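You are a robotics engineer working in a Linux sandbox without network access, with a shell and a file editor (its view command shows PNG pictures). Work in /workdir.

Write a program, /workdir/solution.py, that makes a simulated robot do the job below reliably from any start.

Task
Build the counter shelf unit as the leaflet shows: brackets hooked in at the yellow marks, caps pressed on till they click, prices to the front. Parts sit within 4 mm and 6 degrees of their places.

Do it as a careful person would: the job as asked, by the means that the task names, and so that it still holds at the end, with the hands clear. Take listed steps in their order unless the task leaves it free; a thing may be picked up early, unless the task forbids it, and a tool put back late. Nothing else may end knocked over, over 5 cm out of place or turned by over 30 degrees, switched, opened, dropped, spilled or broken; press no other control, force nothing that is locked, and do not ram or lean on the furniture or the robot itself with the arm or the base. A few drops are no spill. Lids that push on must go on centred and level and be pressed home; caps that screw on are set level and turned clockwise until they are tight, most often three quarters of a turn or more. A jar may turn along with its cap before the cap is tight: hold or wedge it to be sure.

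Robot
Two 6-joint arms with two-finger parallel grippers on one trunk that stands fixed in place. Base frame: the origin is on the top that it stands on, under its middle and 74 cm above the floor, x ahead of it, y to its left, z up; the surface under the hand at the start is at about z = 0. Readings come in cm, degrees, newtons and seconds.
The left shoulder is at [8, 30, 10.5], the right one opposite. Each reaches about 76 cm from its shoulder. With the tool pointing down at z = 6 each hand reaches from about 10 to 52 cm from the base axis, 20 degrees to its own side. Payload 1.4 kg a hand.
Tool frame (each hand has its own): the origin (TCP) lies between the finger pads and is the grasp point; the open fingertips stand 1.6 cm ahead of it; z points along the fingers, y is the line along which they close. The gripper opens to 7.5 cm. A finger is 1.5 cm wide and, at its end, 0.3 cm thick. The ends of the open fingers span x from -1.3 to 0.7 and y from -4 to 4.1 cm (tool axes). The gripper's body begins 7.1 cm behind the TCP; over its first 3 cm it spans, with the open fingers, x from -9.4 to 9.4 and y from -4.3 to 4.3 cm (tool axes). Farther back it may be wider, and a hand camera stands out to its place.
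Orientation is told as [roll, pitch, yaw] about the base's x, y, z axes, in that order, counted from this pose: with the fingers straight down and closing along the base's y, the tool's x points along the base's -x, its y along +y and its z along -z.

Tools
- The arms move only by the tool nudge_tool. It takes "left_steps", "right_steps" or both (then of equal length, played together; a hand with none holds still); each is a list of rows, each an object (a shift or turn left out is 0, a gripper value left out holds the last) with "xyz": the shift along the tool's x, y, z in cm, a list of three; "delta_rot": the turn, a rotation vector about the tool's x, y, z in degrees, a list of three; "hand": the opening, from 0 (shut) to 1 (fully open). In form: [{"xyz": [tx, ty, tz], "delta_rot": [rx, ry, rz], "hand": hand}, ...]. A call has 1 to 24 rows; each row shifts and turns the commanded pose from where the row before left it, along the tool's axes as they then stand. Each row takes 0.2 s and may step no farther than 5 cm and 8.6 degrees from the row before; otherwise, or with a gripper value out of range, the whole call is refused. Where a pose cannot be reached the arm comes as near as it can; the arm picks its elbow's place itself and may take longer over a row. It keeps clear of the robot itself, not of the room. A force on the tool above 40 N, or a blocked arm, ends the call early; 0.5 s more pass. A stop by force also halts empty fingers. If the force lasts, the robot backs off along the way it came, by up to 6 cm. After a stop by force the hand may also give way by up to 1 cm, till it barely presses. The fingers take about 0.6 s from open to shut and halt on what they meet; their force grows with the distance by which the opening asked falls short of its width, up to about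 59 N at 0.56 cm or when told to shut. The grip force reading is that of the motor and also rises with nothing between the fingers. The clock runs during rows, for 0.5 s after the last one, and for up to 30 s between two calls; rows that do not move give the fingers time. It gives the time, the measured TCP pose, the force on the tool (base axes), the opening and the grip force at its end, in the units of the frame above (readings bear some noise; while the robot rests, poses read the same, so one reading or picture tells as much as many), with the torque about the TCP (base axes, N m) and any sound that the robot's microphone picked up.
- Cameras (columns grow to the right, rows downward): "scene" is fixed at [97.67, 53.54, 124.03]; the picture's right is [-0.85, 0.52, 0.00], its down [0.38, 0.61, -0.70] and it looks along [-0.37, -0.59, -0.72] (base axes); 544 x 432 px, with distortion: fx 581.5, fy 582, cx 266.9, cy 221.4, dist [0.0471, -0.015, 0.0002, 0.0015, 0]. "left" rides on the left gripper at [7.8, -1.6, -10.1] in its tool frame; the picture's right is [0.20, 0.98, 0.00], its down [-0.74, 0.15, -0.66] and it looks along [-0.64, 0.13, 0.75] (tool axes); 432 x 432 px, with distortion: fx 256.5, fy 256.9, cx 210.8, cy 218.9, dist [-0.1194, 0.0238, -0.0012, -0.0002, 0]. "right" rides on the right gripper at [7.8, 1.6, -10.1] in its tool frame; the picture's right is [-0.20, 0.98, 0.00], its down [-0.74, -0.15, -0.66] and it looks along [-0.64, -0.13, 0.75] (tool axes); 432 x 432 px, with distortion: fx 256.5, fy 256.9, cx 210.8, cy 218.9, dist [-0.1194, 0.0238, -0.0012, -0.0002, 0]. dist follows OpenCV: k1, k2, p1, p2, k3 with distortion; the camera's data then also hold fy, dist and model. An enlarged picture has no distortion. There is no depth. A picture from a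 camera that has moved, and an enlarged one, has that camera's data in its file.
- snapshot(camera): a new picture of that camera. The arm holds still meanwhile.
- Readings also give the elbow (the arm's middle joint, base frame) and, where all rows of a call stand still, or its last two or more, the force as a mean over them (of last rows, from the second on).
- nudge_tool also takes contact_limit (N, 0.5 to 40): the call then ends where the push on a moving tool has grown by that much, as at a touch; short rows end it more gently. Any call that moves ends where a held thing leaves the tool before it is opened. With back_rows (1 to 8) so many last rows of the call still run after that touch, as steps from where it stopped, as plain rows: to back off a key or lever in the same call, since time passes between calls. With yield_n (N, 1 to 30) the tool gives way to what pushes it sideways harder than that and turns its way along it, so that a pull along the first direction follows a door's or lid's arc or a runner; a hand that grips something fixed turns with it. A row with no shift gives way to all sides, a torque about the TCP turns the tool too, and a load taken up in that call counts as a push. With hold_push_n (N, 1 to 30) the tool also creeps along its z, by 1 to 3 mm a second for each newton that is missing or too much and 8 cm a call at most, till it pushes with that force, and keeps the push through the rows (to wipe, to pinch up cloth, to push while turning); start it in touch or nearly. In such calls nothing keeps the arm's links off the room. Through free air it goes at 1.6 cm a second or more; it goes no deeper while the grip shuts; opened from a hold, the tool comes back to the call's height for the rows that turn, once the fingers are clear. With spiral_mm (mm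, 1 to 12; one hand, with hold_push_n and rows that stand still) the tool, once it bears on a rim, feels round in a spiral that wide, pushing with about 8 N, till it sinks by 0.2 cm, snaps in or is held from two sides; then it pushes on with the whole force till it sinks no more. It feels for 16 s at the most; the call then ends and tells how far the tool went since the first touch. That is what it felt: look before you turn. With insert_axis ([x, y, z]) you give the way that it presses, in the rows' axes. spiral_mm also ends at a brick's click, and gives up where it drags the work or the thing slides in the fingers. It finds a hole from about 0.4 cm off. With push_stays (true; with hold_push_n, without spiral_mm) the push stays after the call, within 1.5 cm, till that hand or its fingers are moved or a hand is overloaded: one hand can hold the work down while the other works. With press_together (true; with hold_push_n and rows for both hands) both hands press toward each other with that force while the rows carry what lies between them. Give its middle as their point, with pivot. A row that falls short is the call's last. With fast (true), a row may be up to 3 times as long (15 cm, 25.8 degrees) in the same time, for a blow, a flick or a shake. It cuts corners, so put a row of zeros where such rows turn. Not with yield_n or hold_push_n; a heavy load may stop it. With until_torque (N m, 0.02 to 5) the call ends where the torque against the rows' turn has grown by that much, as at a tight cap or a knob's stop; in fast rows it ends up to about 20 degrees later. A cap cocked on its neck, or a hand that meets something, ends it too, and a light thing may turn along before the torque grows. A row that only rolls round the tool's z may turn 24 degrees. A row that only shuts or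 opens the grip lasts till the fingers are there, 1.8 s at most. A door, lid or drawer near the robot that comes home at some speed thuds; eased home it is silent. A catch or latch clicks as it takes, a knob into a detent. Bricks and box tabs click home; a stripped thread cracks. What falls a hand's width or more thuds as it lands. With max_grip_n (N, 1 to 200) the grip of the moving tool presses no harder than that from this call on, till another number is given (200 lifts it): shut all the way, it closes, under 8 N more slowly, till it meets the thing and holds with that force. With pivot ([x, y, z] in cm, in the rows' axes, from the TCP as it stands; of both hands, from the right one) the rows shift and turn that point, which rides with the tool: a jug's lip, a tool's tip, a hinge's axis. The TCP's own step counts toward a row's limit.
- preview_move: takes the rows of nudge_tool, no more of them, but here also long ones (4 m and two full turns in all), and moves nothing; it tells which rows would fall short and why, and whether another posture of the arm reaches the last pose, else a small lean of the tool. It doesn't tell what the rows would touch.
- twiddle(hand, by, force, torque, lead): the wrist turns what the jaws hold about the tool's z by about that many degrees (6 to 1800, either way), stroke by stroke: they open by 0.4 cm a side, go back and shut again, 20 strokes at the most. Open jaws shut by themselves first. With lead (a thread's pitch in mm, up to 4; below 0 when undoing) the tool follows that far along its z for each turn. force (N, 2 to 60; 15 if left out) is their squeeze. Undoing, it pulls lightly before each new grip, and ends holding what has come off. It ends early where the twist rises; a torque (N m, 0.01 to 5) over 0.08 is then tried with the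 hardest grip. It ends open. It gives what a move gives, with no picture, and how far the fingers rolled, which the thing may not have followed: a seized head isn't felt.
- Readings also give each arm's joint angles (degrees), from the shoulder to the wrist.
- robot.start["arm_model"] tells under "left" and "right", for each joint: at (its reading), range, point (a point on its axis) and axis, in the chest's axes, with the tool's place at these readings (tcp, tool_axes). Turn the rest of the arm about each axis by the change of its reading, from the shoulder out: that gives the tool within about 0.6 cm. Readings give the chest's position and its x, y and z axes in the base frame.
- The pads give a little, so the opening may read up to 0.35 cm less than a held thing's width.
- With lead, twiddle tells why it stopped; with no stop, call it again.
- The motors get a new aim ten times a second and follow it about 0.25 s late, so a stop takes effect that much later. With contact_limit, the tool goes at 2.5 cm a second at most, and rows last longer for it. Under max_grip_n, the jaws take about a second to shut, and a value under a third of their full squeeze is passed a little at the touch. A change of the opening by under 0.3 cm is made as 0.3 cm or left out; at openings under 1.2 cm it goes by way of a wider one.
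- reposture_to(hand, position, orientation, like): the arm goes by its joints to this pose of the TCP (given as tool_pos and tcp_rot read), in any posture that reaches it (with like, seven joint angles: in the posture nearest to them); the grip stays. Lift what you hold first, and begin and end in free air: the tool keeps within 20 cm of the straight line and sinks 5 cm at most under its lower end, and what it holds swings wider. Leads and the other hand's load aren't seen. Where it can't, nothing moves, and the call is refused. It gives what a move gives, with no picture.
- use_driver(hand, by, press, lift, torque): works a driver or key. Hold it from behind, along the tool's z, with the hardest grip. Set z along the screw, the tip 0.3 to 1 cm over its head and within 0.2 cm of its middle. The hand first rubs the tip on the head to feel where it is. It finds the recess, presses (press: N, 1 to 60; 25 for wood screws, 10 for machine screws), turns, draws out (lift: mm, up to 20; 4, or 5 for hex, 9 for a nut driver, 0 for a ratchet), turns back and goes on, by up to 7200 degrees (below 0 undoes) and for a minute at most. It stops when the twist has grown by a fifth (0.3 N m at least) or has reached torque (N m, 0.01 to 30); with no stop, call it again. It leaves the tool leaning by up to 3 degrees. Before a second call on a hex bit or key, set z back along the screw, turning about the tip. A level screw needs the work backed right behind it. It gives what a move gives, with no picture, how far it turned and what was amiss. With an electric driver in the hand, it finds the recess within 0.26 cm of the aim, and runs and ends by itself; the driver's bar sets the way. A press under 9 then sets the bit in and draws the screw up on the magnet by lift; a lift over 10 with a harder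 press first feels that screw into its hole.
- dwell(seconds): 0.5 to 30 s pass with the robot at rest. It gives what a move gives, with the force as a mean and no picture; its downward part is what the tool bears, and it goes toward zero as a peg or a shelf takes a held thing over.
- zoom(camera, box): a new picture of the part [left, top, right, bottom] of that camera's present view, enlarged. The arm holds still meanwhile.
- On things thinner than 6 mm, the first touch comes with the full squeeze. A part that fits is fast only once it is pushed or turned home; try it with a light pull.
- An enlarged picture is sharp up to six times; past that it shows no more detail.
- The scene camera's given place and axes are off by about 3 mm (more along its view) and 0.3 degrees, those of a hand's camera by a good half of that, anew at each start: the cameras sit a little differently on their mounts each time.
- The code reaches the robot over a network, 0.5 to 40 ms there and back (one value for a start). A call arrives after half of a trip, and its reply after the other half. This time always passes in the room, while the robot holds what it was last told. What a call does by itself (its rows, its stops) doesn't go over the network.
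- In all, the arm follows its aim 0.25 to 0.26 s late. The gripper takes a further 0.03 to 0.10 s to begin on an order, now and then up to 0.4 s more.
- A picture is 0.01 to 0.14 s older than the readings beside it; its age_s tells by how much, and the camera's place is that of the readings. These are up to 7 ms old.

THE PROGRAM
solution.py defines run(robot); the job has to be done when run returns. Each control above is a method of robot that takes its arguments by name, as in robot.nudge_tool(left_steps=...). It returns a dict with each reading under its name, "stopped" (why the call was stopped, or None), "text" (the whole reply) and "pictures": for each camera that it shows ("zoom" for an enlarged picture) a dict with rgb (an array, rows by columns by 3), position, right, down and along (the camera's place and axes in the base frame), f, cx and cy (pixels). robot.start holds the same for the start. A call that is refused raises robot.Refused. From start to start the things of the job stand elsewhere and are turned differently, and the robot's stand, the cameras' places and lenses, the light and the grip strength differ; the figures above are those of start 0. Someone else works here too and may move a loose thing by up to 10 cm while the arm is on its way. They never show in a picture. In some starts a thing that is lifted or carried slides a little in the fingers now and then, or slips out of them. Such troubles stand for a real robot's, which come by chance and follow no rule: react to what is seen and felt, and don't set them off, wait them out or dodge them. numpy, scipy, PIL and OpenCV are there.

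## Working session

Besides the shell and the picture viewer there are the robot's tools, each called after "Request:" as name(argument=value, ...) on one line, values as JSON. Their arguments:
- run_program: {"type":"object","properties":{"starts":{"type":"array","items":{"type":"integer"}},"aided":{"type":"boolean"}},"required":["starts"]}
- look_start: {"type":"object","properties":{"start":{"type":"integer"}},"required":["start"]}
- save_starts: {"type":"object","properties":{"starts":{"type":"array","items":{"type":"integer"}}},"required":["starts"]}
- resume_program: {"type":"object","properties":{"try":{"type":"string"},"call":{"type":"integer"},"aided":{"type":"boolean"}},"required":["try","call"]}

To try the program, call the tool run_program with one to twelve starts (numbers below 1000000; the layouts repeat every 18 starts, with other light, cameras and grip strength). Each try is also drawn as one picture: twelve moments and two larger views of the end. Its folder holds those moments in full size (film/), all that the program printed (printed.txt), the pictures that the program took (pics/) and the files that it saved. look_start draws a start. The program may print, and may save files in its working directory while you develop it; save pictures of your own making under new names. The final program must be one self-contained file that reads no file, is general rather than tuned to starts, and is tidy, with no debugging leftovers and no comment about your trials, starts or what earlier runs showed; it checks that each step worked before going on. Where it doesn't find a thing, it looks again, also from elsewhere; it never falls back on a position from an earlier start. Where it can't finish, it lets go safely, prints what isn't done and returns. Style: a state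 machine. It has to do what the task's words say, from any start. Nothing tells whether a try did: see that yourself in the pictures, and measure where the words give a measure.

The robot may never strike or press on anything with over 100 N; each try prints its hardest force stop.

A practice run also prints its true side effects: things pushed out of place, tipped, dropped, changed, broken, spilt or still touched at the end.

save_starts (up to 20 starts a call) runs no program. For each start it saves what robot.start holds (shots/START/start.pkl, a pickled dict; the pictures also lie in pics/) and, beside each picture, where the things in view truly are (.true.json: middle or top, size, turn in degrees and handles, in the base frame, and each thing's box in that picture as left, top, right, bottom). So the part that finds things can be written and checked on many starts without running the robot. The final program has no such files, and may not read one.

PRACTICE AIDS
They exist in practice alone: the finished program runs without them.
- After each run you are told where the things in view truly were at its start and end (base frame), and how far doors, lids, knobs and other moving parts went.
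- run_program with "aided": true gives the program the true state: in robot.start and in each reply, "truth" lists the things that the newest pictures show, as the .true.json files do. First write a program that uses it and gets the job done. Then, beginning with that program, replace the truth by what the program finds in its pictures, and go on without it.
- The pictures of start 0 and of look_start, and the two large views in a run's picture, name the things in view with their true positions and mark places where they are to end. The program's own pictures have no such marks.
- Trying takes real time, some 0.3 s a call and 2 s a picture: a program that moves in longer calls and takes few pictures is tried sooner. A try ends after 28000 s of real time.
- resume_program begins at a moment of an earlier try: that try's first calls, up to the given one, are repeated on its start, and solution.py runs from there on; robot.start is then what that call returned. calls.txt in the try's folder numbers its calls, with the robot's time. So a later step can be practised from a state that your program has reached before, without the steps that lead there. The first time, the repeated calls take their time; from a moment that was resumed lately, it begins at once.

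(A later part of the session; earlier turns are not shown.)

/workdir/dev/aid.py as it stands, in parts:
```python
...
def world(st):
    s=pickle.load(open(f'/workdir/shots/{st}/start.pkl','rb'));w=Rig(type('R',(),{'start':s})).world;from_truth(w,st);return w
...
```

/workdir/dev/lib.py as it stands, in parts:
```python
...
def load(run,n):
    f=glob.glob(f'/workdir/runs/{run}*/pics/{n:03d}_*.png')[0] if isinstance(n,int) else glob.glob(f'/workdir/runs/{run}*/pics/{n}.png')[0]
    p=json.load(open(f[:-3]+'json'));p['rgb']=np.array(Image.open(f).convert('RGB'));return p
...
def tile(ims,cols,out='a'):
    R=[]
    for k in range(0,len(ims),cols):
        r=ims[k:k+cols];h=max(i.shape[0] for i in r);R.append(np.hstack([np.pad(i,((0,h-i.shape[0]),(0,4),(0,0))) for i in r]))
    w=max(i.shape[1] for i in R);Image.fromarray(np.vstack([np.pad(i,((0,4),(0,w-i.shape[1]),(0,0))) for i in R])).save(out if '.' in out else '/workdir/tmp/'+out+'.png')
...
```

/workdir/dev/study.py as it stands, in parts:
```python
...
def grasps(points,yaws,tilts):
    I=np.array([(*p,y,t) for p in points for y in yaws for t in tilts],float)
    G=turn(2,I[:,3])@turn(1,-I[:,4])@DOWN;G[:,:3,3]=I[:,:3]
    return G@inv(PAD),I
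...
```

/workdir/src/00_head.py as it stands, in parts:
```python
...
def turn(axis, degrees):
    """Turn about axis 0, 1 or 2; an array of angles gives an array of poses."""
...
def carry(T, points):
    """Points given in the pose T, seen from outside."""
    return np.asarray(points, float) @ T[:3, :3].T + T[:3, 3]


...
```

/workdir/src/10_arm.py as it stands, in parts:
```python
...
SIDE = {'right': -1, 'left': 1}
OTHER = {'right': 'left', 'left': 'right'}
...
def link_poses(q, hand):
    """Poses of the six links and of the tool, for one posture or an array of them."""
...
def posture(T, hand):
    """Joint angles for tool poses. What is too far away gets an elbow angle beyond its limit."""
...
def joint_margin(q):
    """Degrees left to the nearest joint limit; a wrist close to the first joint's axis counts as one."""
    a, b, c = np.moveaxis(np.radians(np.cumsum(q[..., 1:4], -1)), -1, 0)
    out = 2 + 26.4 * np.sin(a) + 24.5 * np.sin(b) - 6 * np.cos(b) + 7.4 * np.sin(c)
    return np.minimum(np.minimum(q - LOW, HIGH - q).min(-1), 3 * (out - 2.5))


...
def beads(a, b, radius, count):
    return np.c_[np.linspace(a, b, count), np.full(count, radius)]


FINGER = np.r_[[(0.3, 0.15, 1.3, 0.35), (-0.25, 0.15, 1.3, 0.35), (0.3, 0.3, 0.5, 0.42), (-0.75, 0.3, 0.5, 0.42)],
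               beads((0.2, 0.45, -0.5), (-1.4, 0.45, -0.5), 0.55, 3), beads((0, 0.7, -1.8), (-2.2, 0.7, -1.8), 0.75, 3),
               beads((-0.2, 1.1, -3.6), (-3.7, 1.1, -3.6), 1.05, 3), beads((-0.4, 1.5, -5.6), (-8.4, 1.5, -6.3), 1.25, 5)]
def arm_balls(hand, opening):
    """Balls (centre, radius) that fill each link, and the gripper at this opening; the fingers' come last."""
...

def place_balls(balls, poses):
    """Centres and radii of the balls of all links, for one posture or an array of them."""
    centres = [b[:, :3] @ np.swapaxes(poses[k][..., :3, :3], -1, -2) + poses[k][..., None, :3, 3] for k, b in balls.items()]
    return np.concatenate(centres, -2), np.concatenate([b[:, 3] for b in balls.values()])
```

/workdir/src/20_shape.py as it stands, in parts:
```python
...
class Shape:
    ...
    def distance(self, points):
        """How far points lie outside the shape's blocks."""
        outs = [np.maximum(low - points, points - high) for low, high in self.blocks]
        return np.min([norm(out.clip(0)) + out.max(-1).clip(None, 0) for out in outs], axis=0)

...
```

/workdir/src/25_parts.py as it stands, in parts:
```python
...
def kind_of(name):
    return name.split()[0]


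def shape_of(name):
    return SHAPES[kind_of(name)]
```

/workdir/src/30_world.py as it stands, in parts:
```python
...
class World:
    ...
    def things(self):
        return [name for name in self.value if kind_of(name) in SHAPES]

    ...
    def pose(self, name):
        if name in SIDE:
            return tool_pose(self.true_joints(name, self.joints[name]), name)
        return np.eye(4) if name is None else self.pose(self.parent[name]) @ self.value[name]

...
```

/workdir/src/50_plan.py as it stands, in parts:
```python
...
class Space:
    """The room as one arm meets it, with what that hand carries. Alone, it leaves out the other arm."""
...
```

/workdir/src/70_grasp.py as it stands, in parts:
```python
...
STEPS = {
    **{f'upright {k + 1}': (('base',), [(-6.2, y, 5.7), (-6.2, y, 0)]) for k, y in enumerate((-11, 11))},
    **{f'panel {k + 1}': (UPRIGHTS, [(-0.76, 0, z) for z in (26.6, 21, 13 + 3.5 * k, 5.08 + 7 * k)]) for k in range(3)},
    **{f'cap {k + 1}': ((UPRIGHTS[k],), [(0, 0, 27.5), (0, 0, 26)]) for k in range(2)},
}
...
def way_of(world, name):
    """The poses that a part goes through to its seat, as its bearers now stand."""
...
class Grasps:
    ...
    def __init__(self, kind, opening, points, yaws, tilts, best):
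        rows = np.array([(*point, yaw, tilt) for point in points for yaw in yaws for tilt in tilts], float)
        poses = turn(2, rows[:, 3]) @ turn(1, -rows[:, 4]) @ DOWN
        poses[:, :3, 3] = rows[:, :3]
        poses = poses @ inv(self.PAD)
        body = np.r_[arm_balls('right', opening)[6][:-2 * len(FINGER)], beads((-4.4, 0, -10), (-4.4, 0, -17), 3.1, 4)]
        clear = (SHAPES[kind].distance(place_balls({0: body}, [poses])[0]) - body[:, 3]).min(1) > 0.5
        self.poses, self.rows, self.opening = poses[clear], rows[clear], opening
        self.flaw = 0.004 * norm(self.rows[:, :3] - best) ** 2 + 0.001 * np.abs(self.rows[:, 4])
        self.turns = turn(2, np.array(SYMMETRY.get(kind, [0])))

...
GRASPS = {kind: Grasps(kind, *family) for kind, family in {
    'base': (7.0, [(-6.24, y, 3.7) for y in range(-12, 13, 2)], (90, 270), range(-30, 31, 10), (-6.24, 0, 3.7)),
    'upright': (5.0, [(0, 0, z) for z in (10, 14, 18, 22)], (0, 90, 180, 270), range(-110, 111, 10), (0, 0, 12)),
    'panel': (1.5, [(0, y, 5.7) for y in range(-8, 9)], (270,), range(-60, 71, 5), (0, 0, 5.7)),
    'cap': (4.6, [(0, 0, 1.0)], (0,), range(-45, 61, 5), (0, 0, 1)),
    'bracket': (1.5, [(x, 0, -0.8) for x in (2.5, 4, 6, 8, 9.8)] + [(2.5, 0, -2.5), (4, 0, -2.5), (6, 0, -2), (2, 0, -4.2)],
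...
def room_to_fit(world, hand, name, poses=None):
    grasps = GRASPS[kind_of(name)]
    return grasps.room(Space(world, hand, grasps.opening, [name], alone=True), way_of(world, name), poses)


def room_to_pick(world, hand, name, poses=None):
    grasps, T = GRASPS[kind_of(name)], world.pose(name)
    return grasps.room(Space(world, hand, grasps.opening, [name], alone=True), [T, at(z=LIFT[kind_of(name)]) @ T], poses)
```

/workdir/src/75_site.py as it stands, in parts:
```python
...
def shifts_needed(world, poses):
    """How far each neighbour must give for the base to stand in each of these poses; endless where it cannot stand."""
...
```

View /workdir/tmp/a.png

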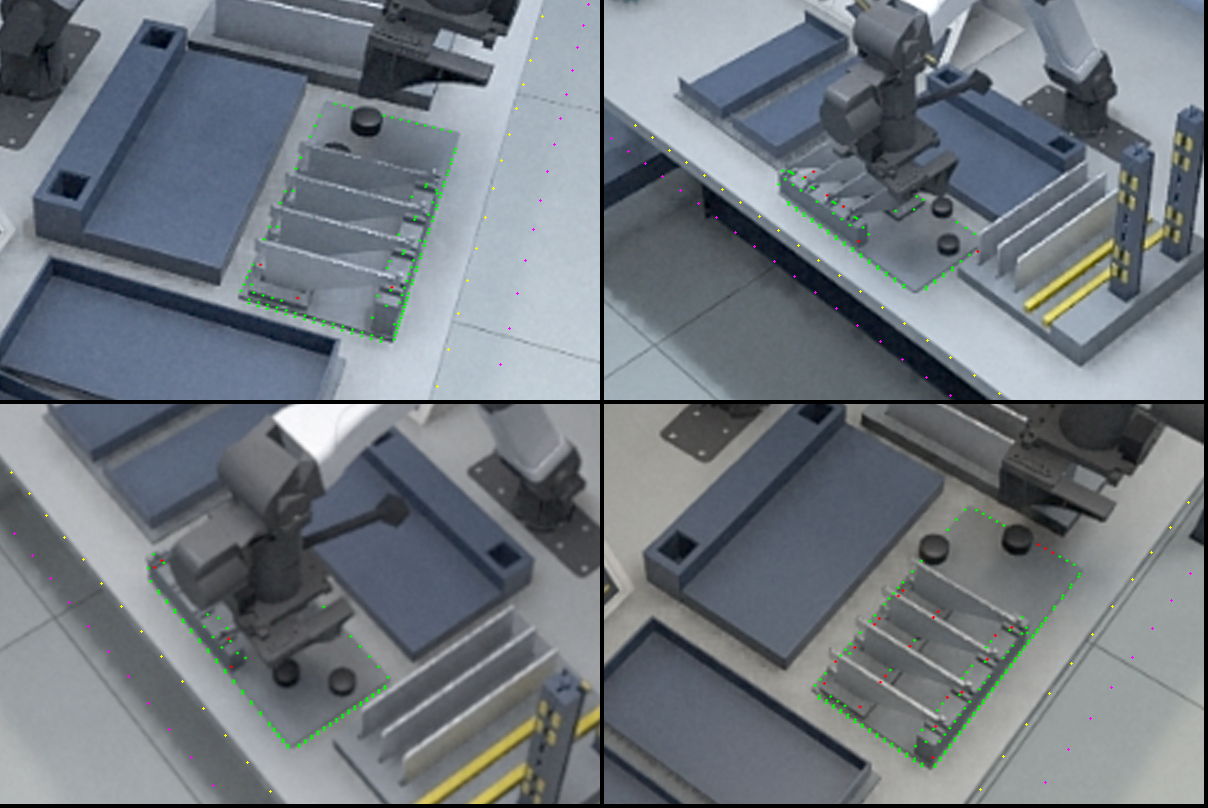

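```bash
cd /workdir && cat > src/72_pass.py <<'E'


# ---------------------------------------------------------------- passing a part from hand to hand

PASSING_COST = 0.3


def cramp(room):
    """The cost of working with so little room."""
    return np.where(room > 0.1, np.exp(-2 * np.maximum(room, 0)), np.inf)


def passing_costs(kind, hand, own, others):
    """The cost of passing a part from each of this hand's grasps to each of the other hand's."""
    opening, gaps = GRASPS[kind].opening, []
    centres, radii = place_balls({0: hand_balls(hand, opening)}, [own])
    for grasp in others:
        other_centres, other_radii = place_balls({0: hand_balls(OTHER[hand], opening)}, [grasp])
        apart = (cdist(centres.reshape(-1, 3), other_centres) - other_radii).min(1)
        gaps.append((apart.reshape(len(own), -1) - radii).min(1))
    return cramp(np.array(gaps).T - 0.3) + PASSING_COST


class Outlook:
    """For each hand and grasp, the cost of bringing a part to its seat with up to two passes between the hands."""

    def __init__(self, world, name):
        self.kind, self.grasps = kind_of(name), GRASPS[kind_of(name)]
        self.costs = {hand: cramp(room_to_fit(world, hand, name)[0]) + self.grasps.flaw for hand in SIDE}
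        for _ in range(2):
            self.costs = {hand: np.minimum(costs, self.passes(hand, self.grasps.poses)[1].min(1) + self.grasps.flaw)
                          for hand, costs in self.costs.items()}

    def passes(self, hand, own, count=20):
        """The other hand's best grasps, and the cost of going on by them from each of these."""
        best = np.argsort(self.costs[OTHER[hand]])[:count]
        return self.grasps.poses[best], passing_costs(self.kind, hand, own, self.grasps.poses[best]) + self.costs[OTHER[hand]][best]


def meeting_pose(world, name, grasp):
    """A pose of the held part, in free air, at which the other hand can take it by that grasp, or None."""
    giver, count = world.parent[name], 30000
    poses = np.tile(np.eye(4), (count, 1, 1))
    poses[:, :3, :3] = Rotation.random(count, RNG).as_matrix()
    poses[:, :3, 3] = RNG.uniform((12, -15, 14), (48, 30, 50), (count, 3)) - poses[:, :3, :3] @ shape_of(name).middle
    ways = {giver: inv(world.value[name]), OTHER[giver]: grasp}
    ways = {hand: poses[:, None] @ np.array([T, T @ at(z=-5)]) for hand, T in ways.items()}
    ease = np.min([joint_margin(posture(way, hand)).min(1) for hand, way in ways.items()], 0)
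    best = np.argsort(-np.minimum(ease, 20) + 0.2 * poses[:, 2, 3])[:150]
    room = np.min([Space(world, hand, GRASPS[kind_of(name)].opening, [name] * (hand != giver), alone=True).room(way[best], 3)
                   for hand, way in ways.items()], 0)
    for k in best[room > max(room.max() - 0.5, 1.2)]:
        both = [place_balls(arm_balls(hand, GRASPS[kind_of(name)].opening), link_poses(posture(way[k, 0], hand), hand))
                for hand, way in ways.items()]
        gaps = cdist(both[0][0], both[1][0]) - both[0][1][:, None] - both[1][1]
        if (gaps - 1.5 * (both[0][1][:, None] + both[1][1] > 5)).min() > 0.3:
            return poses[k]
    return None
E
python - <<'E'
s=open('/workdir/src/10_arm.py').read()
s=s.replace('''def place_balls(balls, poses):''','''def hand_balls(hand, opening):
    """Balls that fill the wrist and the gripper, in the tool's axes."""
    return np.r_[beads((-4.4, 0, -10), (-4.4, 0, -17), 3.1, 4), arm_balls(hand, opening)[6]]


def place_balls(balls, poses):''')
open('/workdir/src/10_arm.py','w').write(s)
s=open('/workdir/src/70_grasp.py').read()
s=s.replace("body = np.r_[arm_balls('right', opening)[6][:-2 * len(FINGER)], beads((-4.4, 0, -10), (-4.4, 0, -17), 3.1, 4)]","body = hand_balls('right', opening)[:-2 * len(FINGER)]")
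open('/workdir/src/70_grasp.py','w').write(s)
E
cd dev; cat > t3.py <<'E'
import sys
from aid import *
S={}
for c in 'abcd': S.update(pickle.load(open(f'/workdir/tmp/site{c}.pkl','rb')))
for st in map(int,sys.argv[1:]):
    w=world(st);site,way,sh=S[st];w.value['base']=site
    for (n,d),s in zip(ASIDE.items(),sh): w.value[n]=w.value[n]@at(*np.multiply(d,min(s,4)))
    print('layout',st)
    left=list(STEPS)
    for name in STEPS:
        t=time.process_time();o=Outlook(w,name);G=o.grasps;opts=[]
        for other in [n for n in left if kind_of(n)==kind_of(name)]:
            for h in SIDE:
                r=room_to_pick(w,h,other)[0];c=cramp(r)+o.costs[h];opts.append((c.min(),other,h,c.argmin(),r[c.argmin()]))
        c,other,h,k,r=min(opts);left.remove(name)
        for d in (w.value,w.parent): d[name],d[other]=d[other],d[name]
        g=G.poses[k];row=lambda g:' '.join('%g'%v for v in G.rows[np.abs(G.poses-g).sum((1,2)).argmin()])
        line=f' {name}<{other[-1]} c{c:.2f} {h[0]}[{row(g)}] {r:.1f}'
        for _ in range(3):
            w.value[name],w.parent[name]=inv(g),h
            r=room_to_fit(w,h,name,g[None])[0][0];gs,cs=o.passes(h,g[None],100)
            if cramp(r)<=cs.min(): line+=f' fit {r:.1f}';break
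            for j in np.argsort(cs[0])[:8]:
                M=meeting_pose(w,name,gs[j])
                if M is not None: break
                line+='x'
            else: break
            g=gs[j];h=OTHER[h];line+=f' {M[:3,3].round()} {h[0]}[{row(g)}]'
        print(line,'t%.0f'%(time.process_time()-t),flush=True)
        w.value[name],w.parent[name]=way_of(w,name)[-1],None
E
(timeout 550 python t3.py 0 12 > o0 2>&1 &) ; timeout 550 python t3.py 9 6 > o1 2>&1; sleep 10; cat o0 o1
```

```text
layout 0
 upright 1<2 c0.53 l[0 0 14 0 70] 2.5 [25. -2.  7.] r[0 0 10 0 -50] fit 2.5 t1
 upright 2<2 c0.68 l[0 0 14 0 70] 2.5 [39.  6. 10.] r[0 0 10 0 -50] fit 0.9 t1
 panel 1<1 c1.01 r[0 -6 5.7 270 40] 1.9 fit 0.1 t1
 panel 2<2 c0.37 r[0 -7 5.7 270 40] 1.9 fit 1.1 t1
 panel 3<3 c0.08 r[0 2 5.7 270 45] 2.5 fit 2.3 t1
 cap 1<1 c0.22 r[0 0 1 0 35] 0.9 fit 1.6 t0
 cap 2<2 c0.24 r[0 0 1 0 45] 1.0 fit 1.6 t0
 bracket 1<1 c1.14 r[8 0 -0.8 0 20] 1.7 [41.  6. 26.] l[2 0 -4.2 180 -90] [39. 15. 20.] r[6 0 -2 0 -30] fit 2.5 t2
 bracket 2<2 c0.59 r[2.5 0 -0.8 0 10] 1.9 [37. 13. 13.] l[8 0 -0.8 180 80] fit 1.8 t2
 shelf 1<1 c0.04 r[4.98 0 1.4 270 25] 2.3 fit 2.5 t1
 rail 1<1 c0.24 r[0 0 -0.2 270 5] 0.8 fit 1.6 t1
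 bracket 3<3 cinf l[2.5 0 -0.8 0 -180] -12.0 [20. -1. 28.] r[6 0 -0.8 0 20] [31. -6. 15.] l[9.8 0 -0.8 180 100] fit 2.5 t2
 bracket 4<4 cinf l[2.5 0 -0.8 0 -180] -11.7 fit -15.8 t1
 shelf 2<2 c0.07 r[4.98 0 1.4 270 50] 2.2 fit 2.4 t1
 rail 2<2 c0.75 r[0 0 -0.2 270 30] 0.2 fit 1.6 t1
layout 12
 upright 1<2 c0.61 l[0 0 14 180 -40] 2.3 [37.  5. 22.] r[0 0 10 0 -50] fit 1.1 t1
 upright 2<2 c0.71 l[0 0 18 0 50] 2.5 [43.  8.  3.] r[0 0 10 180 70] fit 1.1 t1
 panel 1<1 cinf l[0 -8 5.7 270 -60] 1.0 fit -6.9 t1
 panel 2<2 cinf l[0 -8 5.7 270 -60] 0.5 fit -6.9 t1
 panel 3<3 c0.76 r[0 1 5.7 270 70] 0.8 fit 0.4 t1
 cap 1<2 c0.23 r[0 0 1 0 40] 0.9 fit 1.7 t0
 cap 2<2 c0.24 r[0 0 1 0 40] 0.9 fit 1.5 t0
 bracket 1<1 c0.55 r[2.5 0 -0.8 0 20] 2.5 [47.  3. 13.] l[8 0 -0.8 180 80] fit 1.5 t1
 bracket 2<2 c0.53 r[2.5 0 -0.8 0 20] 2.2 [29. -4. 12.] l[8 0 -0.8 180 80] fit 1.8 t2
 shelf 1<1 c0.05 r[4.98 0 1.4 270 0] 1.7 fit 2.0 t1
 rail 1<1 c0.25 r[0 0 -0.2 270 5] 0.8 fit 1.5 t1
 bracket 3<3 c0.56 r[2.5 0 -0.8 0 10] 1.3 [25. -2. 12.] l[6 0 -2 180 100] fit 2.5 t1
 bracket 4<4 cinf l[2.5 0 -0.8 0 -180] -12.0 fit -18.8 t1
 shelf 2<2 c0.19 r[4.98 2 1.4 270 50] 1.6 fit 1.2 t1
 rail 2<2 c0.90 r[0 -2 -0.2 270 35] 0.1 fit 1.4 t1
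layout 9
 upright 1<2 c0.50 r[0 0 10 180 -60] 2.5 [44.  2. 19.] l[0 0 14 180 70] fit 2.5 t1
 upright 2<2 c0.64 r[0 0 18 0 70] 2.5 [54. -2.  7.] l[0 0 10 180 70] fit 2.2 t1
 panel 1<1 c1.01 r[0 -6 5.7 270 40] 1.9 fit 0.1 t1
 panel 2<2 c0.37 r[0 -7 5.7 270 40] 1.9 fit 1.1 t1
 panel 3<3 c0.09 r[0 2 5.7 270 50] 2.5 fit 2.0 t1
 cap 1<1 c0.22 r[0 0 1 0 35] 0.9 fit 1.6 t0
 cap 2<2 c0.27 r[0 0 1 0 45] 1.0 fit 1.3 t0
 bracket 1<1 c0.49 r[2.5 0 -0.8 0 40] 2.5 [45.  3. 14.] l[6 0 -2 180 70] fit 2.4 t2
 bracket 2<2 c1.61 r[4 0 -0.8 0 50] 0.2 [40.  4. 17.] l[8 0 -0.8 180 60] fit 2.5 t1
 shelf 1<1 c0.03 r[4.98 0 1.4 270 15] 2.2 fit 2.5 t1
 rail 1<1 c0.25 r[0 0 -0.2 270 10] 0.8 fit 1.6 t1
 bracket 3<3 cinf l[2.5 0 -0.8 0 -180] -13.3 fit -14.5 t1
 bracket 4<4 cinf l[2.5 0 -0.8 0 -180] -13.0 fit -20.7 t1
 shelf 2<2 c0.09 r[4.98 0 1.4 270 30] 1.5 fit 2.4 t1
 rail 2<2 c0.81 r[0 -2 -0.2 270 30] 0.2 fit 1.3 t1
layout 6
 upright 1<2 c0.50 l[0 0 14 180 -40] 2.3 [42. -8. 35.] r[0 0 10 0 -50] fit 2.5 t1
 upright 2<2 c0.73 r[0 0 18 0 50] 2.5 [53. -1.  5.] l[0 0 14 180 90] fit 1.6 t1
 panel 1<1 cinf l[0 -8 5.7 270 -60] 1.0 fit -7.0 t1
 panel 2<2 c0.91 r[0 -8 5.7 270 40] 1.9 fit 0.3 t1
 panel 3<3 c0.47 r[0 0 5.7 270 55] 2.5 fit 0.4 t1
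 cap 1<1 c0.22 r[0 0 1 0 35] 0.9 fit 1.6 t0
 cap 2<2 c0.36 r[0 0 1 0 40] 0.9 fit 0.9 t0
 bracket 1<1 c0.51 r[2.5 0 -0.8 0 30] 2.4 [31. -6. 15.] l[8 0 -0.8 180 70] fit 2.1 t2
 bracket 2<2 c0.58 r[2.5 0 -0.8 0 10] 2.5 [50.  5. 12.] l[8 0 -0.8 180 80] fit 1.8 t2
 shelf 1<1 c0.27 r[4.98 0 1.4 270 30] 1.5 fit 0.8 t1
 rail 1<1 cinf l[0 -8 -0.2 90 -35] -1.3 fit -2.7 t1
 bracket 3<3 cinf l[2.5 0 -0.8 0 -180] -12.3 fit -13.1 t1
 bracket 4<4 cinf l[2.5 0 -0.8 0 -180] -12.0 fit -18.4 t1
 shelf 2<2 cinf l[4.98 -8 1.4 90 -30] -2.7 fit -3.6 t1
 rail 2<2 cinf l[0 -8 -0.2 90 -35] -2.0 fit -3.6 t1
```

```bash
cd /workdir/dev; cat >> aid.py <<'E'
def why(w,h,T,opening,ignore=()):
    s=Space(w,h,opening,ignore,alone=True);q=posture(T,h);c,r=place_balls(s.balls,link_poses(q,h))
    lab=[(k,tuple(b[:3].round(1).tolist())) for k,B in s.balls.items() for b in B]
    o=sorted((round(float((d:=shape_of(n).distance(carry(inv(w.pose(n)),c))-r).min()),2),n,lab[d.argmin()]) for n in w.things() if n not in ignore and w.parent[n]!=h)
    return q.round(),round(float(joint_margin(q))),o[:2]
def built(st,upto,site=None):
    S={}
    for c in 'abcd': S.update(pickle.load(open(f'/workdir/tmp/site{c}.pkl','rb')))
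    w=world(st);site=S[st][0] if site is None else site;sh=shifts_needed(w,site[None])[0];w.value['base']=site
    for (n,d),s in zip(ASIDE.items(),sh): w.value[n]=w.value[n]@at(*np.multiply(d,min(s,4)))
    for name in STEPS:
        if name==upto: break
        w.value[name],w.parent[name]=way_of(w,name)[-1],None
    return w
E
cat > t4.py <<'E'
from aid import *
for st in (0,12,6):
    w=built(st,'panel 1');G=GRASPS['panel'];sp=Space(w,'right',1.5,['panel 1'],alone=True);way=way_of(w,'panel 1')
    for h in (0,2,4,6,8):
        W=way.copy();W[-1]=at(z=h)@W[-1];r,t=G.room(sp,W);k=r.argmax()
        print(st,h,r[k].round(2),G.rows[k],why(w,'right',W[-1]@t[k]@G.poses[k],1.5,['panel 1']))
for st in (0,9,12,6):
    w=built(st,'bracket 1');G=GRASPS['bracket']
    for b in range(1,5):
        n=f'bracket {b}';r,t=room_to_pick(w,'right',n);k=r.argmax();print(st,n,r[k].round(2),G.rows[k],why(w,'right',w.pose(n)@G.poses[k],1.5,[n]))
E
python t4.py
```

```text
0 0 0.11 [  0.   -6.    5.7 270.   40. ] (array([-28.,  -9., 121.,  31., -16., -20.]), 54, [(0.11, 'upright 2', (6, (8.4, 1.7, -10.9))), (0.48, 'upright 1', (6, (-8.4, 2.2, -6.3)))])
0 2 0.11 [  0.   -6.    5.7 270.   40. ] (array([-28.,  -9., 117.,  35., -16., -20.]), 53, [(0.11, 'upright 2', (6, (8.4, 1.7, -10.9))), (0.48, 'upright 1', (6, (-8.4, 2.2, -6.3)))])
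0 4 0.11 [  0.   -6.    5.7 270.   40. ] (array([-28.,  -9., 112.,  40., -16., -20.]), 48, [(0.11, 'upright 2', (6, (8.4, 1.7, -10.9))), (0.48, 'upright 1', (6, (-8.4, 2.2, -6.3)))])
0 6 0.66 [  0.   -7.    5.7 270.   40. ] (array([-27.,  -7., 106.,  44., -15., -19.]), 44, [(0.66, 'upright 1', (6, (-8.4, 2.2, -6.3))), (1.11, 'upright 2', (6, (8.4, 1.7, -10.9)))])
0 8 1.11 [  0.   -7.    5.7 270.   40. ] (array([-27.,  -7., 101.,  49., -15., -19.]), 39, [(1.11, 'upright 2', (6, (8.4, 1.7, -10.9))), (1.98, 'upright 1', (6, (-3.7, 1.8, -3.6)))])
12 0 -0.02 [  0.    0.    5.7 270.   70. ] (array([-78., -28., 146.,  32., -67., -58.]), 21, [(-3.64, 'upright 2', (4, (0.0, 0.0, 3.8))), (0.46, 'base', (6, (8.4, 1.7, -10.9)))])
12 2 -0.02 [  0.    0.    5.7 270.   70. ] (array([-78., -29., 142.,  37., -67., -58.]), 21, [(-3.64, 'upright 2', (4, (0.0, 0.0, 3.8))), (2.43, 'base', (6, (8.4, 1.7, -10.9)))])
12 4 -0.02 [  0.    0.    5.7 270.   70. ] (array([-78., -30., 138.,  42., -67., -58.]), 21, [(-3.64, 'upright 2', (4, (0.0, 0.0, 3.8))), (4.24, 'leaflet', (6, (8.4, 1.7, -10.9)))])
12 6 -0.02 [  0.    0.    5.7 270.   70. ] (array([-78., -30., 134.,  47., -67., -58.]), 21, [(-3.41, 'upright 2', (4, (0.0, 0.0, 3.8))), (4.66, 'base', (1, (0.0, 0.0, 0.0)))])
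12 8 -0.02 [  0.    0.    5.7 270.   70. ] (array([-78., -30., 129.,  51., -67., -58.]), 21, [(-2.25, 'upright 2', (4, (0.0, 0.0, 3.8))), (4.66, 'base', (1, (0.0, 0.0, 0.0)))])
6 0 -0.02 [  0.    0.    5.7 270.   70. ] (array([-76., -40., 152.,  33., -65., -52.]), 23, [(-3.64, 'upright 2', (4, (0.0, 0.0, 3.8))), (0.46, 'base', (6, (8.4, 1.7, -10.9)))])
6 2 -0.02 [  0.    0.    5.7 270.   70. ] (array([-76., -41., 148.,  38., -65., -52.]), 23, [(-3.64, 'upright 2', (4, (0.0, 0.0, 3.8))), (2.43, 'base', (6, (8.4, 1.7, -10.9)))])
6 4 -0.02 [  0.    0.    5.7 270.   70. ] (array([-76., -41., 143.,  43., -65., -52.]), 23, [(-3.64, 'upright 2', (4, (0.0, 0.0, 3.8))), (4.42, 'base', (6, (8.4, 1.7, -10.9)))])
6 6 0.04 [  0.   -8.    5.7 270.   40. ] (array([-37., -17., 113.,  50., -22., -29.]), 38, [(0.04, 'upright 1', (6, (-6.4, 2.2, -6.1))), (2.11, 'upright 2', (6, (8.4, 1.7, -10.9)))])
6 8 0.26 [  0.   -8.    5.7 270.   40. ] (array([-37., -17., 108.,  55., -22., -29.]), 33, [(0.98, 'upright 1', (6, (-3.7, 1.8, -3.6))), (2.11, 'upright 2', (6, (8.4, 1.7, -10.9)))])
0 bracket 1 2.5 [ 2.5  0.  -0.8  0.  10. ] (array([-7., 42., 61., 67., -1., -7.]), 21, [(3.15, 'bracket 2', (6, (0.2, -1.2, -0.5))), (3.74, 'tray', (6, (0.3, -0.9, 1.3)))])
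0 bracket 2 1.9 [ 2.5  0.  -0.8  0.  10. ] (array([-12.,  44.,  58.,  68.,  -2., -12.]), 20, [(1.9, 'upright 1', (6, (3.9, 1.0, -11.4))), (2.02, 'cap 1', (2, (-6.0, 0.0, 20.0)))])
0 bracket 3 -0.64 [ 2.5  0.  -2.5  0.  90. ] (array([-28.,  34., 146., -90., -28.,   0.]), -2, [(-2.55, 'panel 1', (4, (0.0, 0.0, 6.0))), (-2.43, 'panel 2', (3, (-4.5, 0.0, 7.4)))])
0 bracket 4 -0.02 [ 6.   0.  -0.8  0.  20. ] (array([-22.,  50.,  48.,  63.,  -7., -20.]), 25, [(-0.02, 'panel 3', (1, (0.0, -1.0, 26.4))), (0.07, 'cap 2', (1, (0.0, -1.0, 26.4)))])
9 bracket 1 2.5 [ 2.5  0.  -0.8  0.  30. ] (array([ 14.,  17., 103.,  31.,   7.,  13.]), 57, [(2.52, 'cap 1', (2, (-6.0, -1.0, 24.5))), (2.69, 'cap 2', (1, (0.0, 0.0, 18.3)))])
9 bracket 2 0.84 [ 4.   0.  -0.8  0.  20. ] (array([ 7., 27., 87., 47.,  2.,  7.]), 41, [(0.84, 'cap 2', (1, (0.0, 0.0, 18.3))), (1.11, 'upright 2', (1, (0.0, 0.0, 18.3)))])
9 bracket 3 -0.39 [ 6.   0.  -0.8  0.  20. ] (array([ 1., 30., 81., 49.,  0.,  1.]), 39, [(-0.39, 'cap 2', (1, (0.0, 0.0, 18.3))), (-0.35, 'upright 1', (6, (8.4, 1.7, -10.9)))])
9 bracket 4 -0.04 [ 2.5  0.  -0.8  0.   0. ] (array([-4., 45., 58., 78., -0., -4.]), 10, [(-1.69, 'upright 2', (1, (0.0, 0.0, 15.7))), (-1.19, 'upright 1', (6, (8.4, 1.7, -10.9)))])
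12 bracket 1 2.5 [ 2.5  0.  -0.8  0.   0. ] (array([-8., 33., 78., 70., -0., -8.]), 18, [(3.15, 'bracket 2', (6, (-2.2, -1.4, -1.8))), (3.77, 'tray', (6, (0.3, -0.9, 1.3)))])
12 bracket 2 2.5 [ 2.5  0.  -0.8  0.   0. ] (array([-14.,  35.,  75.,  71.,  -0., -14.]), 17, [(3.15, 'bracket 1', (6, (-2.2, 1.4, -1.8))), (3.15, 'bracket 3', (6, (-2.2, -1.4, -1.8)))])
12 bracket 3 1.35 [ 8.   0.  -0.8  0.  10. ] (array([-18.,  40.,  64.,  66.,  -3., -18.]), 22, [(1.35, 'upright 1', (6, (8.4, 1.7, -10.9))), (1.7, 'tray', (6, (-0.2, -0.9, 1.3)))])
12 bracket 4 -0.16 [ 9.8  0.  -0.8  0.  10. ] (array([-22.,  51.,  46.,  74.,  -4., -22.]), 14, [(0.82, 'tray', (6, (0.3, -0.9, 1.3))), (0.94, 'upright 1', (6, (8.4, 1.7, -10.9)))])
6 bracket 1 2.5 [ 2.5  0.  -0.8  0.   0. ] (array([-8., 33., 78., 70., -0., -8.]), 18, [(3.15, 'bracket 2', (6, (-2.2, -1.4, -1.8))), (3.77, 'tray', (6, (0.3, -0.9, 1.3)))])
6 bracket 2 2.46 [ 2.5  0.  -0.8  0.  10. ] (array([-15.,  24.,  89.,  57.,  -3., -14.]), 31, [(2.46, 'upright 1', (6, (2.6, 0.8, -11.4))), (3.0, 'cap 1', (2, (-6.0, -1.0, 24.5)))])
6 bracket 3 0.82 [ 9.8  0.  -0.8  0.  10. ] (array([-17.,  45.,  55.,  70.,  -3., -17.]), 18, [(0.82, 'tray', (6, (0.3, -0.9, 1.3))), (1.18, 'upright 1', (6, (8.4, 1.7, -10.9)))])
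6 bracket 4 0.72 [ 4.   0.  -0.8  0.  20. ] (array([-27.,  25.,  88.,  48.,  -9., -25.]), 40, [(0.72, 'panel 2', (6, (8.4, 1.7, -10.9))), (1.0, 'panel 1', (6, (8.4, 1.7, -10.9)))])
```

```bash
cd /workdir/dev; cat > t5.py <<'E'
import sys
from aid import *
w0=world(12)
for n in ('rack','tray','board'): w0.value[n]=at(100)@w0.value[n]
for x,y,yaw in eval(sys.argv[1]):
    w=copy.deepcopy(w0);w.value['base']=at(x,y)@turn(2,yaw);line=''
    for name in STEPS:
        line+=' %s%s %s'%(name[0],name[-1],'/'.join('%.1f'%r if (r:=room_to_fit(w,h,name)[0].max())>0 else ' - ' for h in SIDE))
        w.value[name],w.parent[name]=way_of(w,name)[-1],None
    print('%2d %3d %3d'%(x,y,yaw),line,flush=True)
E
(python t5.py "[(x,y,0) for x in (14.2,17,20,25) for y in (-6,0)]" > o0 &); python t5.py "[(x,y,a) for x,y in ((17,-6),(17,0),(21,-10)) for a in (-30,-15,15,30)]" > o1; cat o0 o1
```

```text
14  -6   0  u1  - /2.5 u2 1.1/2.5 p1 0.5/ -  p2 0.5/ -  p3 2.5/0.9 c1 0.8/1.6 c2 1.6/1.7 b1 2.1/ -  b2  - /2.1 s1 2.5/2.5 r1 1.6/1.6 b3  - / -  b4  - / -  s2 2.5/2.5 r2 1.6/1.6
14   0   0  u1 2.5/2.2 u2 2.2/2.5 p1 0.5/0.5 p2 0.7/0.7 p3 2.2/2.2 c1 1.7/1.6 c2 1.6/1.7 b1 2.1/ -  b2  - /2.1 s1 2.5/2.5 r1 1.6/1.6 b3  - / -  b4  - / -  s2 2.5/2.5 r2 1.6/1.6
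17  -6   0  u1  - /2.5 u2 2.5/2.5 p1 0.5/ -  p2 1.3/ -  p3 2.5/2.5 c1 1.4/1.7 c2 1.7/1.7 b1 2.1/ -  b2  - /2.1 s1 2.5/2.5 r1 1.6/1.6 b3 0.1/ -  b4  - / -  s2 2.5/2.5 r2 1.6/1.6
17   0   0  u1 2.5/2.5 u2 2.5/2.5 p1 0.5/0.5 p2 1.3/1.3 p3 2.5/2.5 c1 1.7/1.7 c2 1.7/1.7 b1 2.1/ -  b2  - /2.1 s1 2.5/2.5 r1 1.6/1.6 b3 0.2/ -  b4  - /0.2 s2 2.5/2.5 r2 1.6/1.6
20  -6   0  u1  - /2.5 u2 2.5/2.5 p1 0.5/ -  p2 1.3/ -  p3 2.5/2.5 c1 1.3/1.7 c2 1.7/1.7 b1 2.1/ -  b2  - /1.5 s1 2.5/2.5 r1 1.6/1.6 b3 1.1/ -  b4  - /0.7 s2 2.5/2.5 r2 1.6/1.6
20   0   0  u1 2.5/2.5 u2 2.5/2.5 p1 0.5/0.5 p2 1.3/1.3 p3 2.5/2.5 c1 1.7/1.7 c2 1.7/1.7 b1 2.1/ -  b2  - /2.1 s1 2.5/2.5 r1 1.6/1.6 b3 0.8/ -  b4  - /0.8 s2 2.5/2.5 r2 1.6/1.6
25  -6   0  u1 1.1/2.5 u2 2.5/2.5 p1 0.5/ -  p2 1.3/ -  p3 2.5/2.5 c1 1.3/1.7 c2 1.7/1.7 b1 1.6/ -  b2  - /0.3 s1 2.5/2.5 r1 1.6/1.6 b3 1.3/ -  b4 0.0/1.3 s2 2.5/2.5 r2 1.6/1.6
25   0   0  u1 2.5/2.5 u2 2.5/2.5 p1 0.5/0.5 p2 0.5/0.5 p3 2.5/2.5 c1 1.7/1.7 c2 1.7/1.7 b1 0.9/ -  b2  - /0.9 s1 2.5/2.5 r1 1.6/1.6 b3 1.3/ -  b4  - /1.3 s2 2.5/2.5 r2 1.6/1.6
17  -6 -30  u1 2.5/2.5 u2 2.5/2.5 p1 0.5/ -  p2 1.3/ -  p3 2.5/2.2 c1 1.6/1.7 c2 1.7/1.6 b1 2.5/ -  b2 2.5/ -  s1 2.5/2.5 r1 1.6/1.6 b3  - / -  b4  - /1.4 s2 2.5/2.5 r2 1.6/1.6
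17  -6 -15  u1 2.3/2.5 u2 2.5/2.5 p1 0.5/ -  p2 1.3/ -  p3 2.5/2.5 c1 1.7/1.7 c2 1.7/1.7 b1 2.1/ -  b2 1.4/0.3 s1 2.5/2.5 r1 1.6/1.6 b3  - / -  b4  - /1.3 s2 2.5/2.5 r2 1.6/1.6
17  -6  15  u1  - /2.5 u2 2.0/2.5 p1 0.5/ -  p2 1.3/ -  p3 1.8/1.9 c1 1.2/1.7 c2 1.5/1.6 b1 2.1/ -  b2  - /2.5 s1 2.5/2.5 r1 1.6/1.6 b3 1.3/ -  b4  - / -  s2 2.5/2.5 r2 1.6/1.6
17  -6  30  u1 2.3/2.5 u2 2.0/2.5 p1  - / -  p2  - / -  p3  - /0.2 c1 1.3/1.6 c2 1.1/1.5 b1 1.2/1.0 b2  - /2.5 s1 2.5/2.5 r1 1.6/1.6 b3 1.8/ -  b4  - /0.4 s2 2.5/2.5 r2 1.4/1.6
17   0 -30  u1 2.5/2.5 u2 2.5/2.5 p1  - / -  p2  - / -  p3 1.2/1.1 c1 1.7/1.1 c2 1.7/1.3 b1 2.5/ -  b2 2.5/0.3 s1 2.5/2.5 r1 1.6/1.6 b3  - /0.7 b4  - /1.9 s2 2.5/2.5 r2 1.6/1.6
17   0 -15  u1 2.5/2.5 u2 2.5/1.8 p1 0.5/0.5 p2 1.3/1.3 p3 2.4/2.5 c1 1.7/1.7 c2 1.7/1.6 b1 2.5/ -  b2  - /1.6 s1 2.5/2.5 r1 1.6/1.6 b3  - / -  b4  - /1.3 s2 2.5/2.5 r2 1.6/1.6
17   0  15  u1 2.0/2.5 u2 2.5/2.5 p1 0.5/0.5 p2 1.3/1.3 p3 2.5/2.4 c1 1.6/1.7 c2 1.7/1.7 b1 1.6/ -  b2  - /2.5 s1 2.5/2.5 r1 1.6/1.6 b3 1.3/ -  b4  - / -  s2 2.5/2.5 r2 1.6/1.6
17   0  30  u1 2.5/2.5 u2 2.0/2.5 p1  - / -  p2  - / -  p3 1.1/1.2 c1 1.3/1.7 c2 1.1/1.7 b1 0.3/2.5 b2  - /2.5 s1 2.5/2.5 r1 1.6/1.6 b3 1.9/ -  b4 0.7/ -  s2 2.5/2.5 r2 1.6/1.6
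21 -10 -30  u1 2.1/2.5 u2 2.5/2.5 p1 0.5/ -  p2 1.3/ -  p3 2.5/2.2 c1 1.6/1.6 c2 1.7/1.6 b1 2.1/ -  b2 1.9/ -  s1 2.5/2.5 r1 1.6/1.6 b3  - / -  b4  - /1.3 s2 2.5/2.5 r2 1.6/1.6
21 -10 -15  u1  - /2.5 u2 2.5/2.5 p1 0.5/ -  p2 1.3/ -  p3 2.5/2.5 c1 0.6/1.6 c2 1.7/1.7 b1 2.1/ -  b2  - / -  s1 2.5/2.5 r1 1.6/1.6 b3  - / -  b4  - /1.3 s2 2.5/2.5 r2 1.6/1.6
21 -10  15  u1  - /2.5 u2 2.5/2.5 p1  - / -  p2  - / -  p3  - /2.5 c1 0.9/1.6 c2 1.7/1.7 b1 1.7/ -  b2  - /2.1 s1 2.5/2.5 r1 1.6/1.6 b3 1.4/ -  b4 1.3/ -  s2 2.5/2.5 r2 1.4/1.6
21 -10  30  u1 2.5/2.5 u2 2.5/2.5 p1  - / -  p2  - / -  p3  - /1.8 c1 1.5/1.6 c2 1.7/1.6 b1 0.8/ -  b2  - /2.5 s1 2.5/2.5 r1 1.6/1.6 b3 1.9/ -  b4 1.3/ -  s2 0.4/2.5 r2  - /1.6
```

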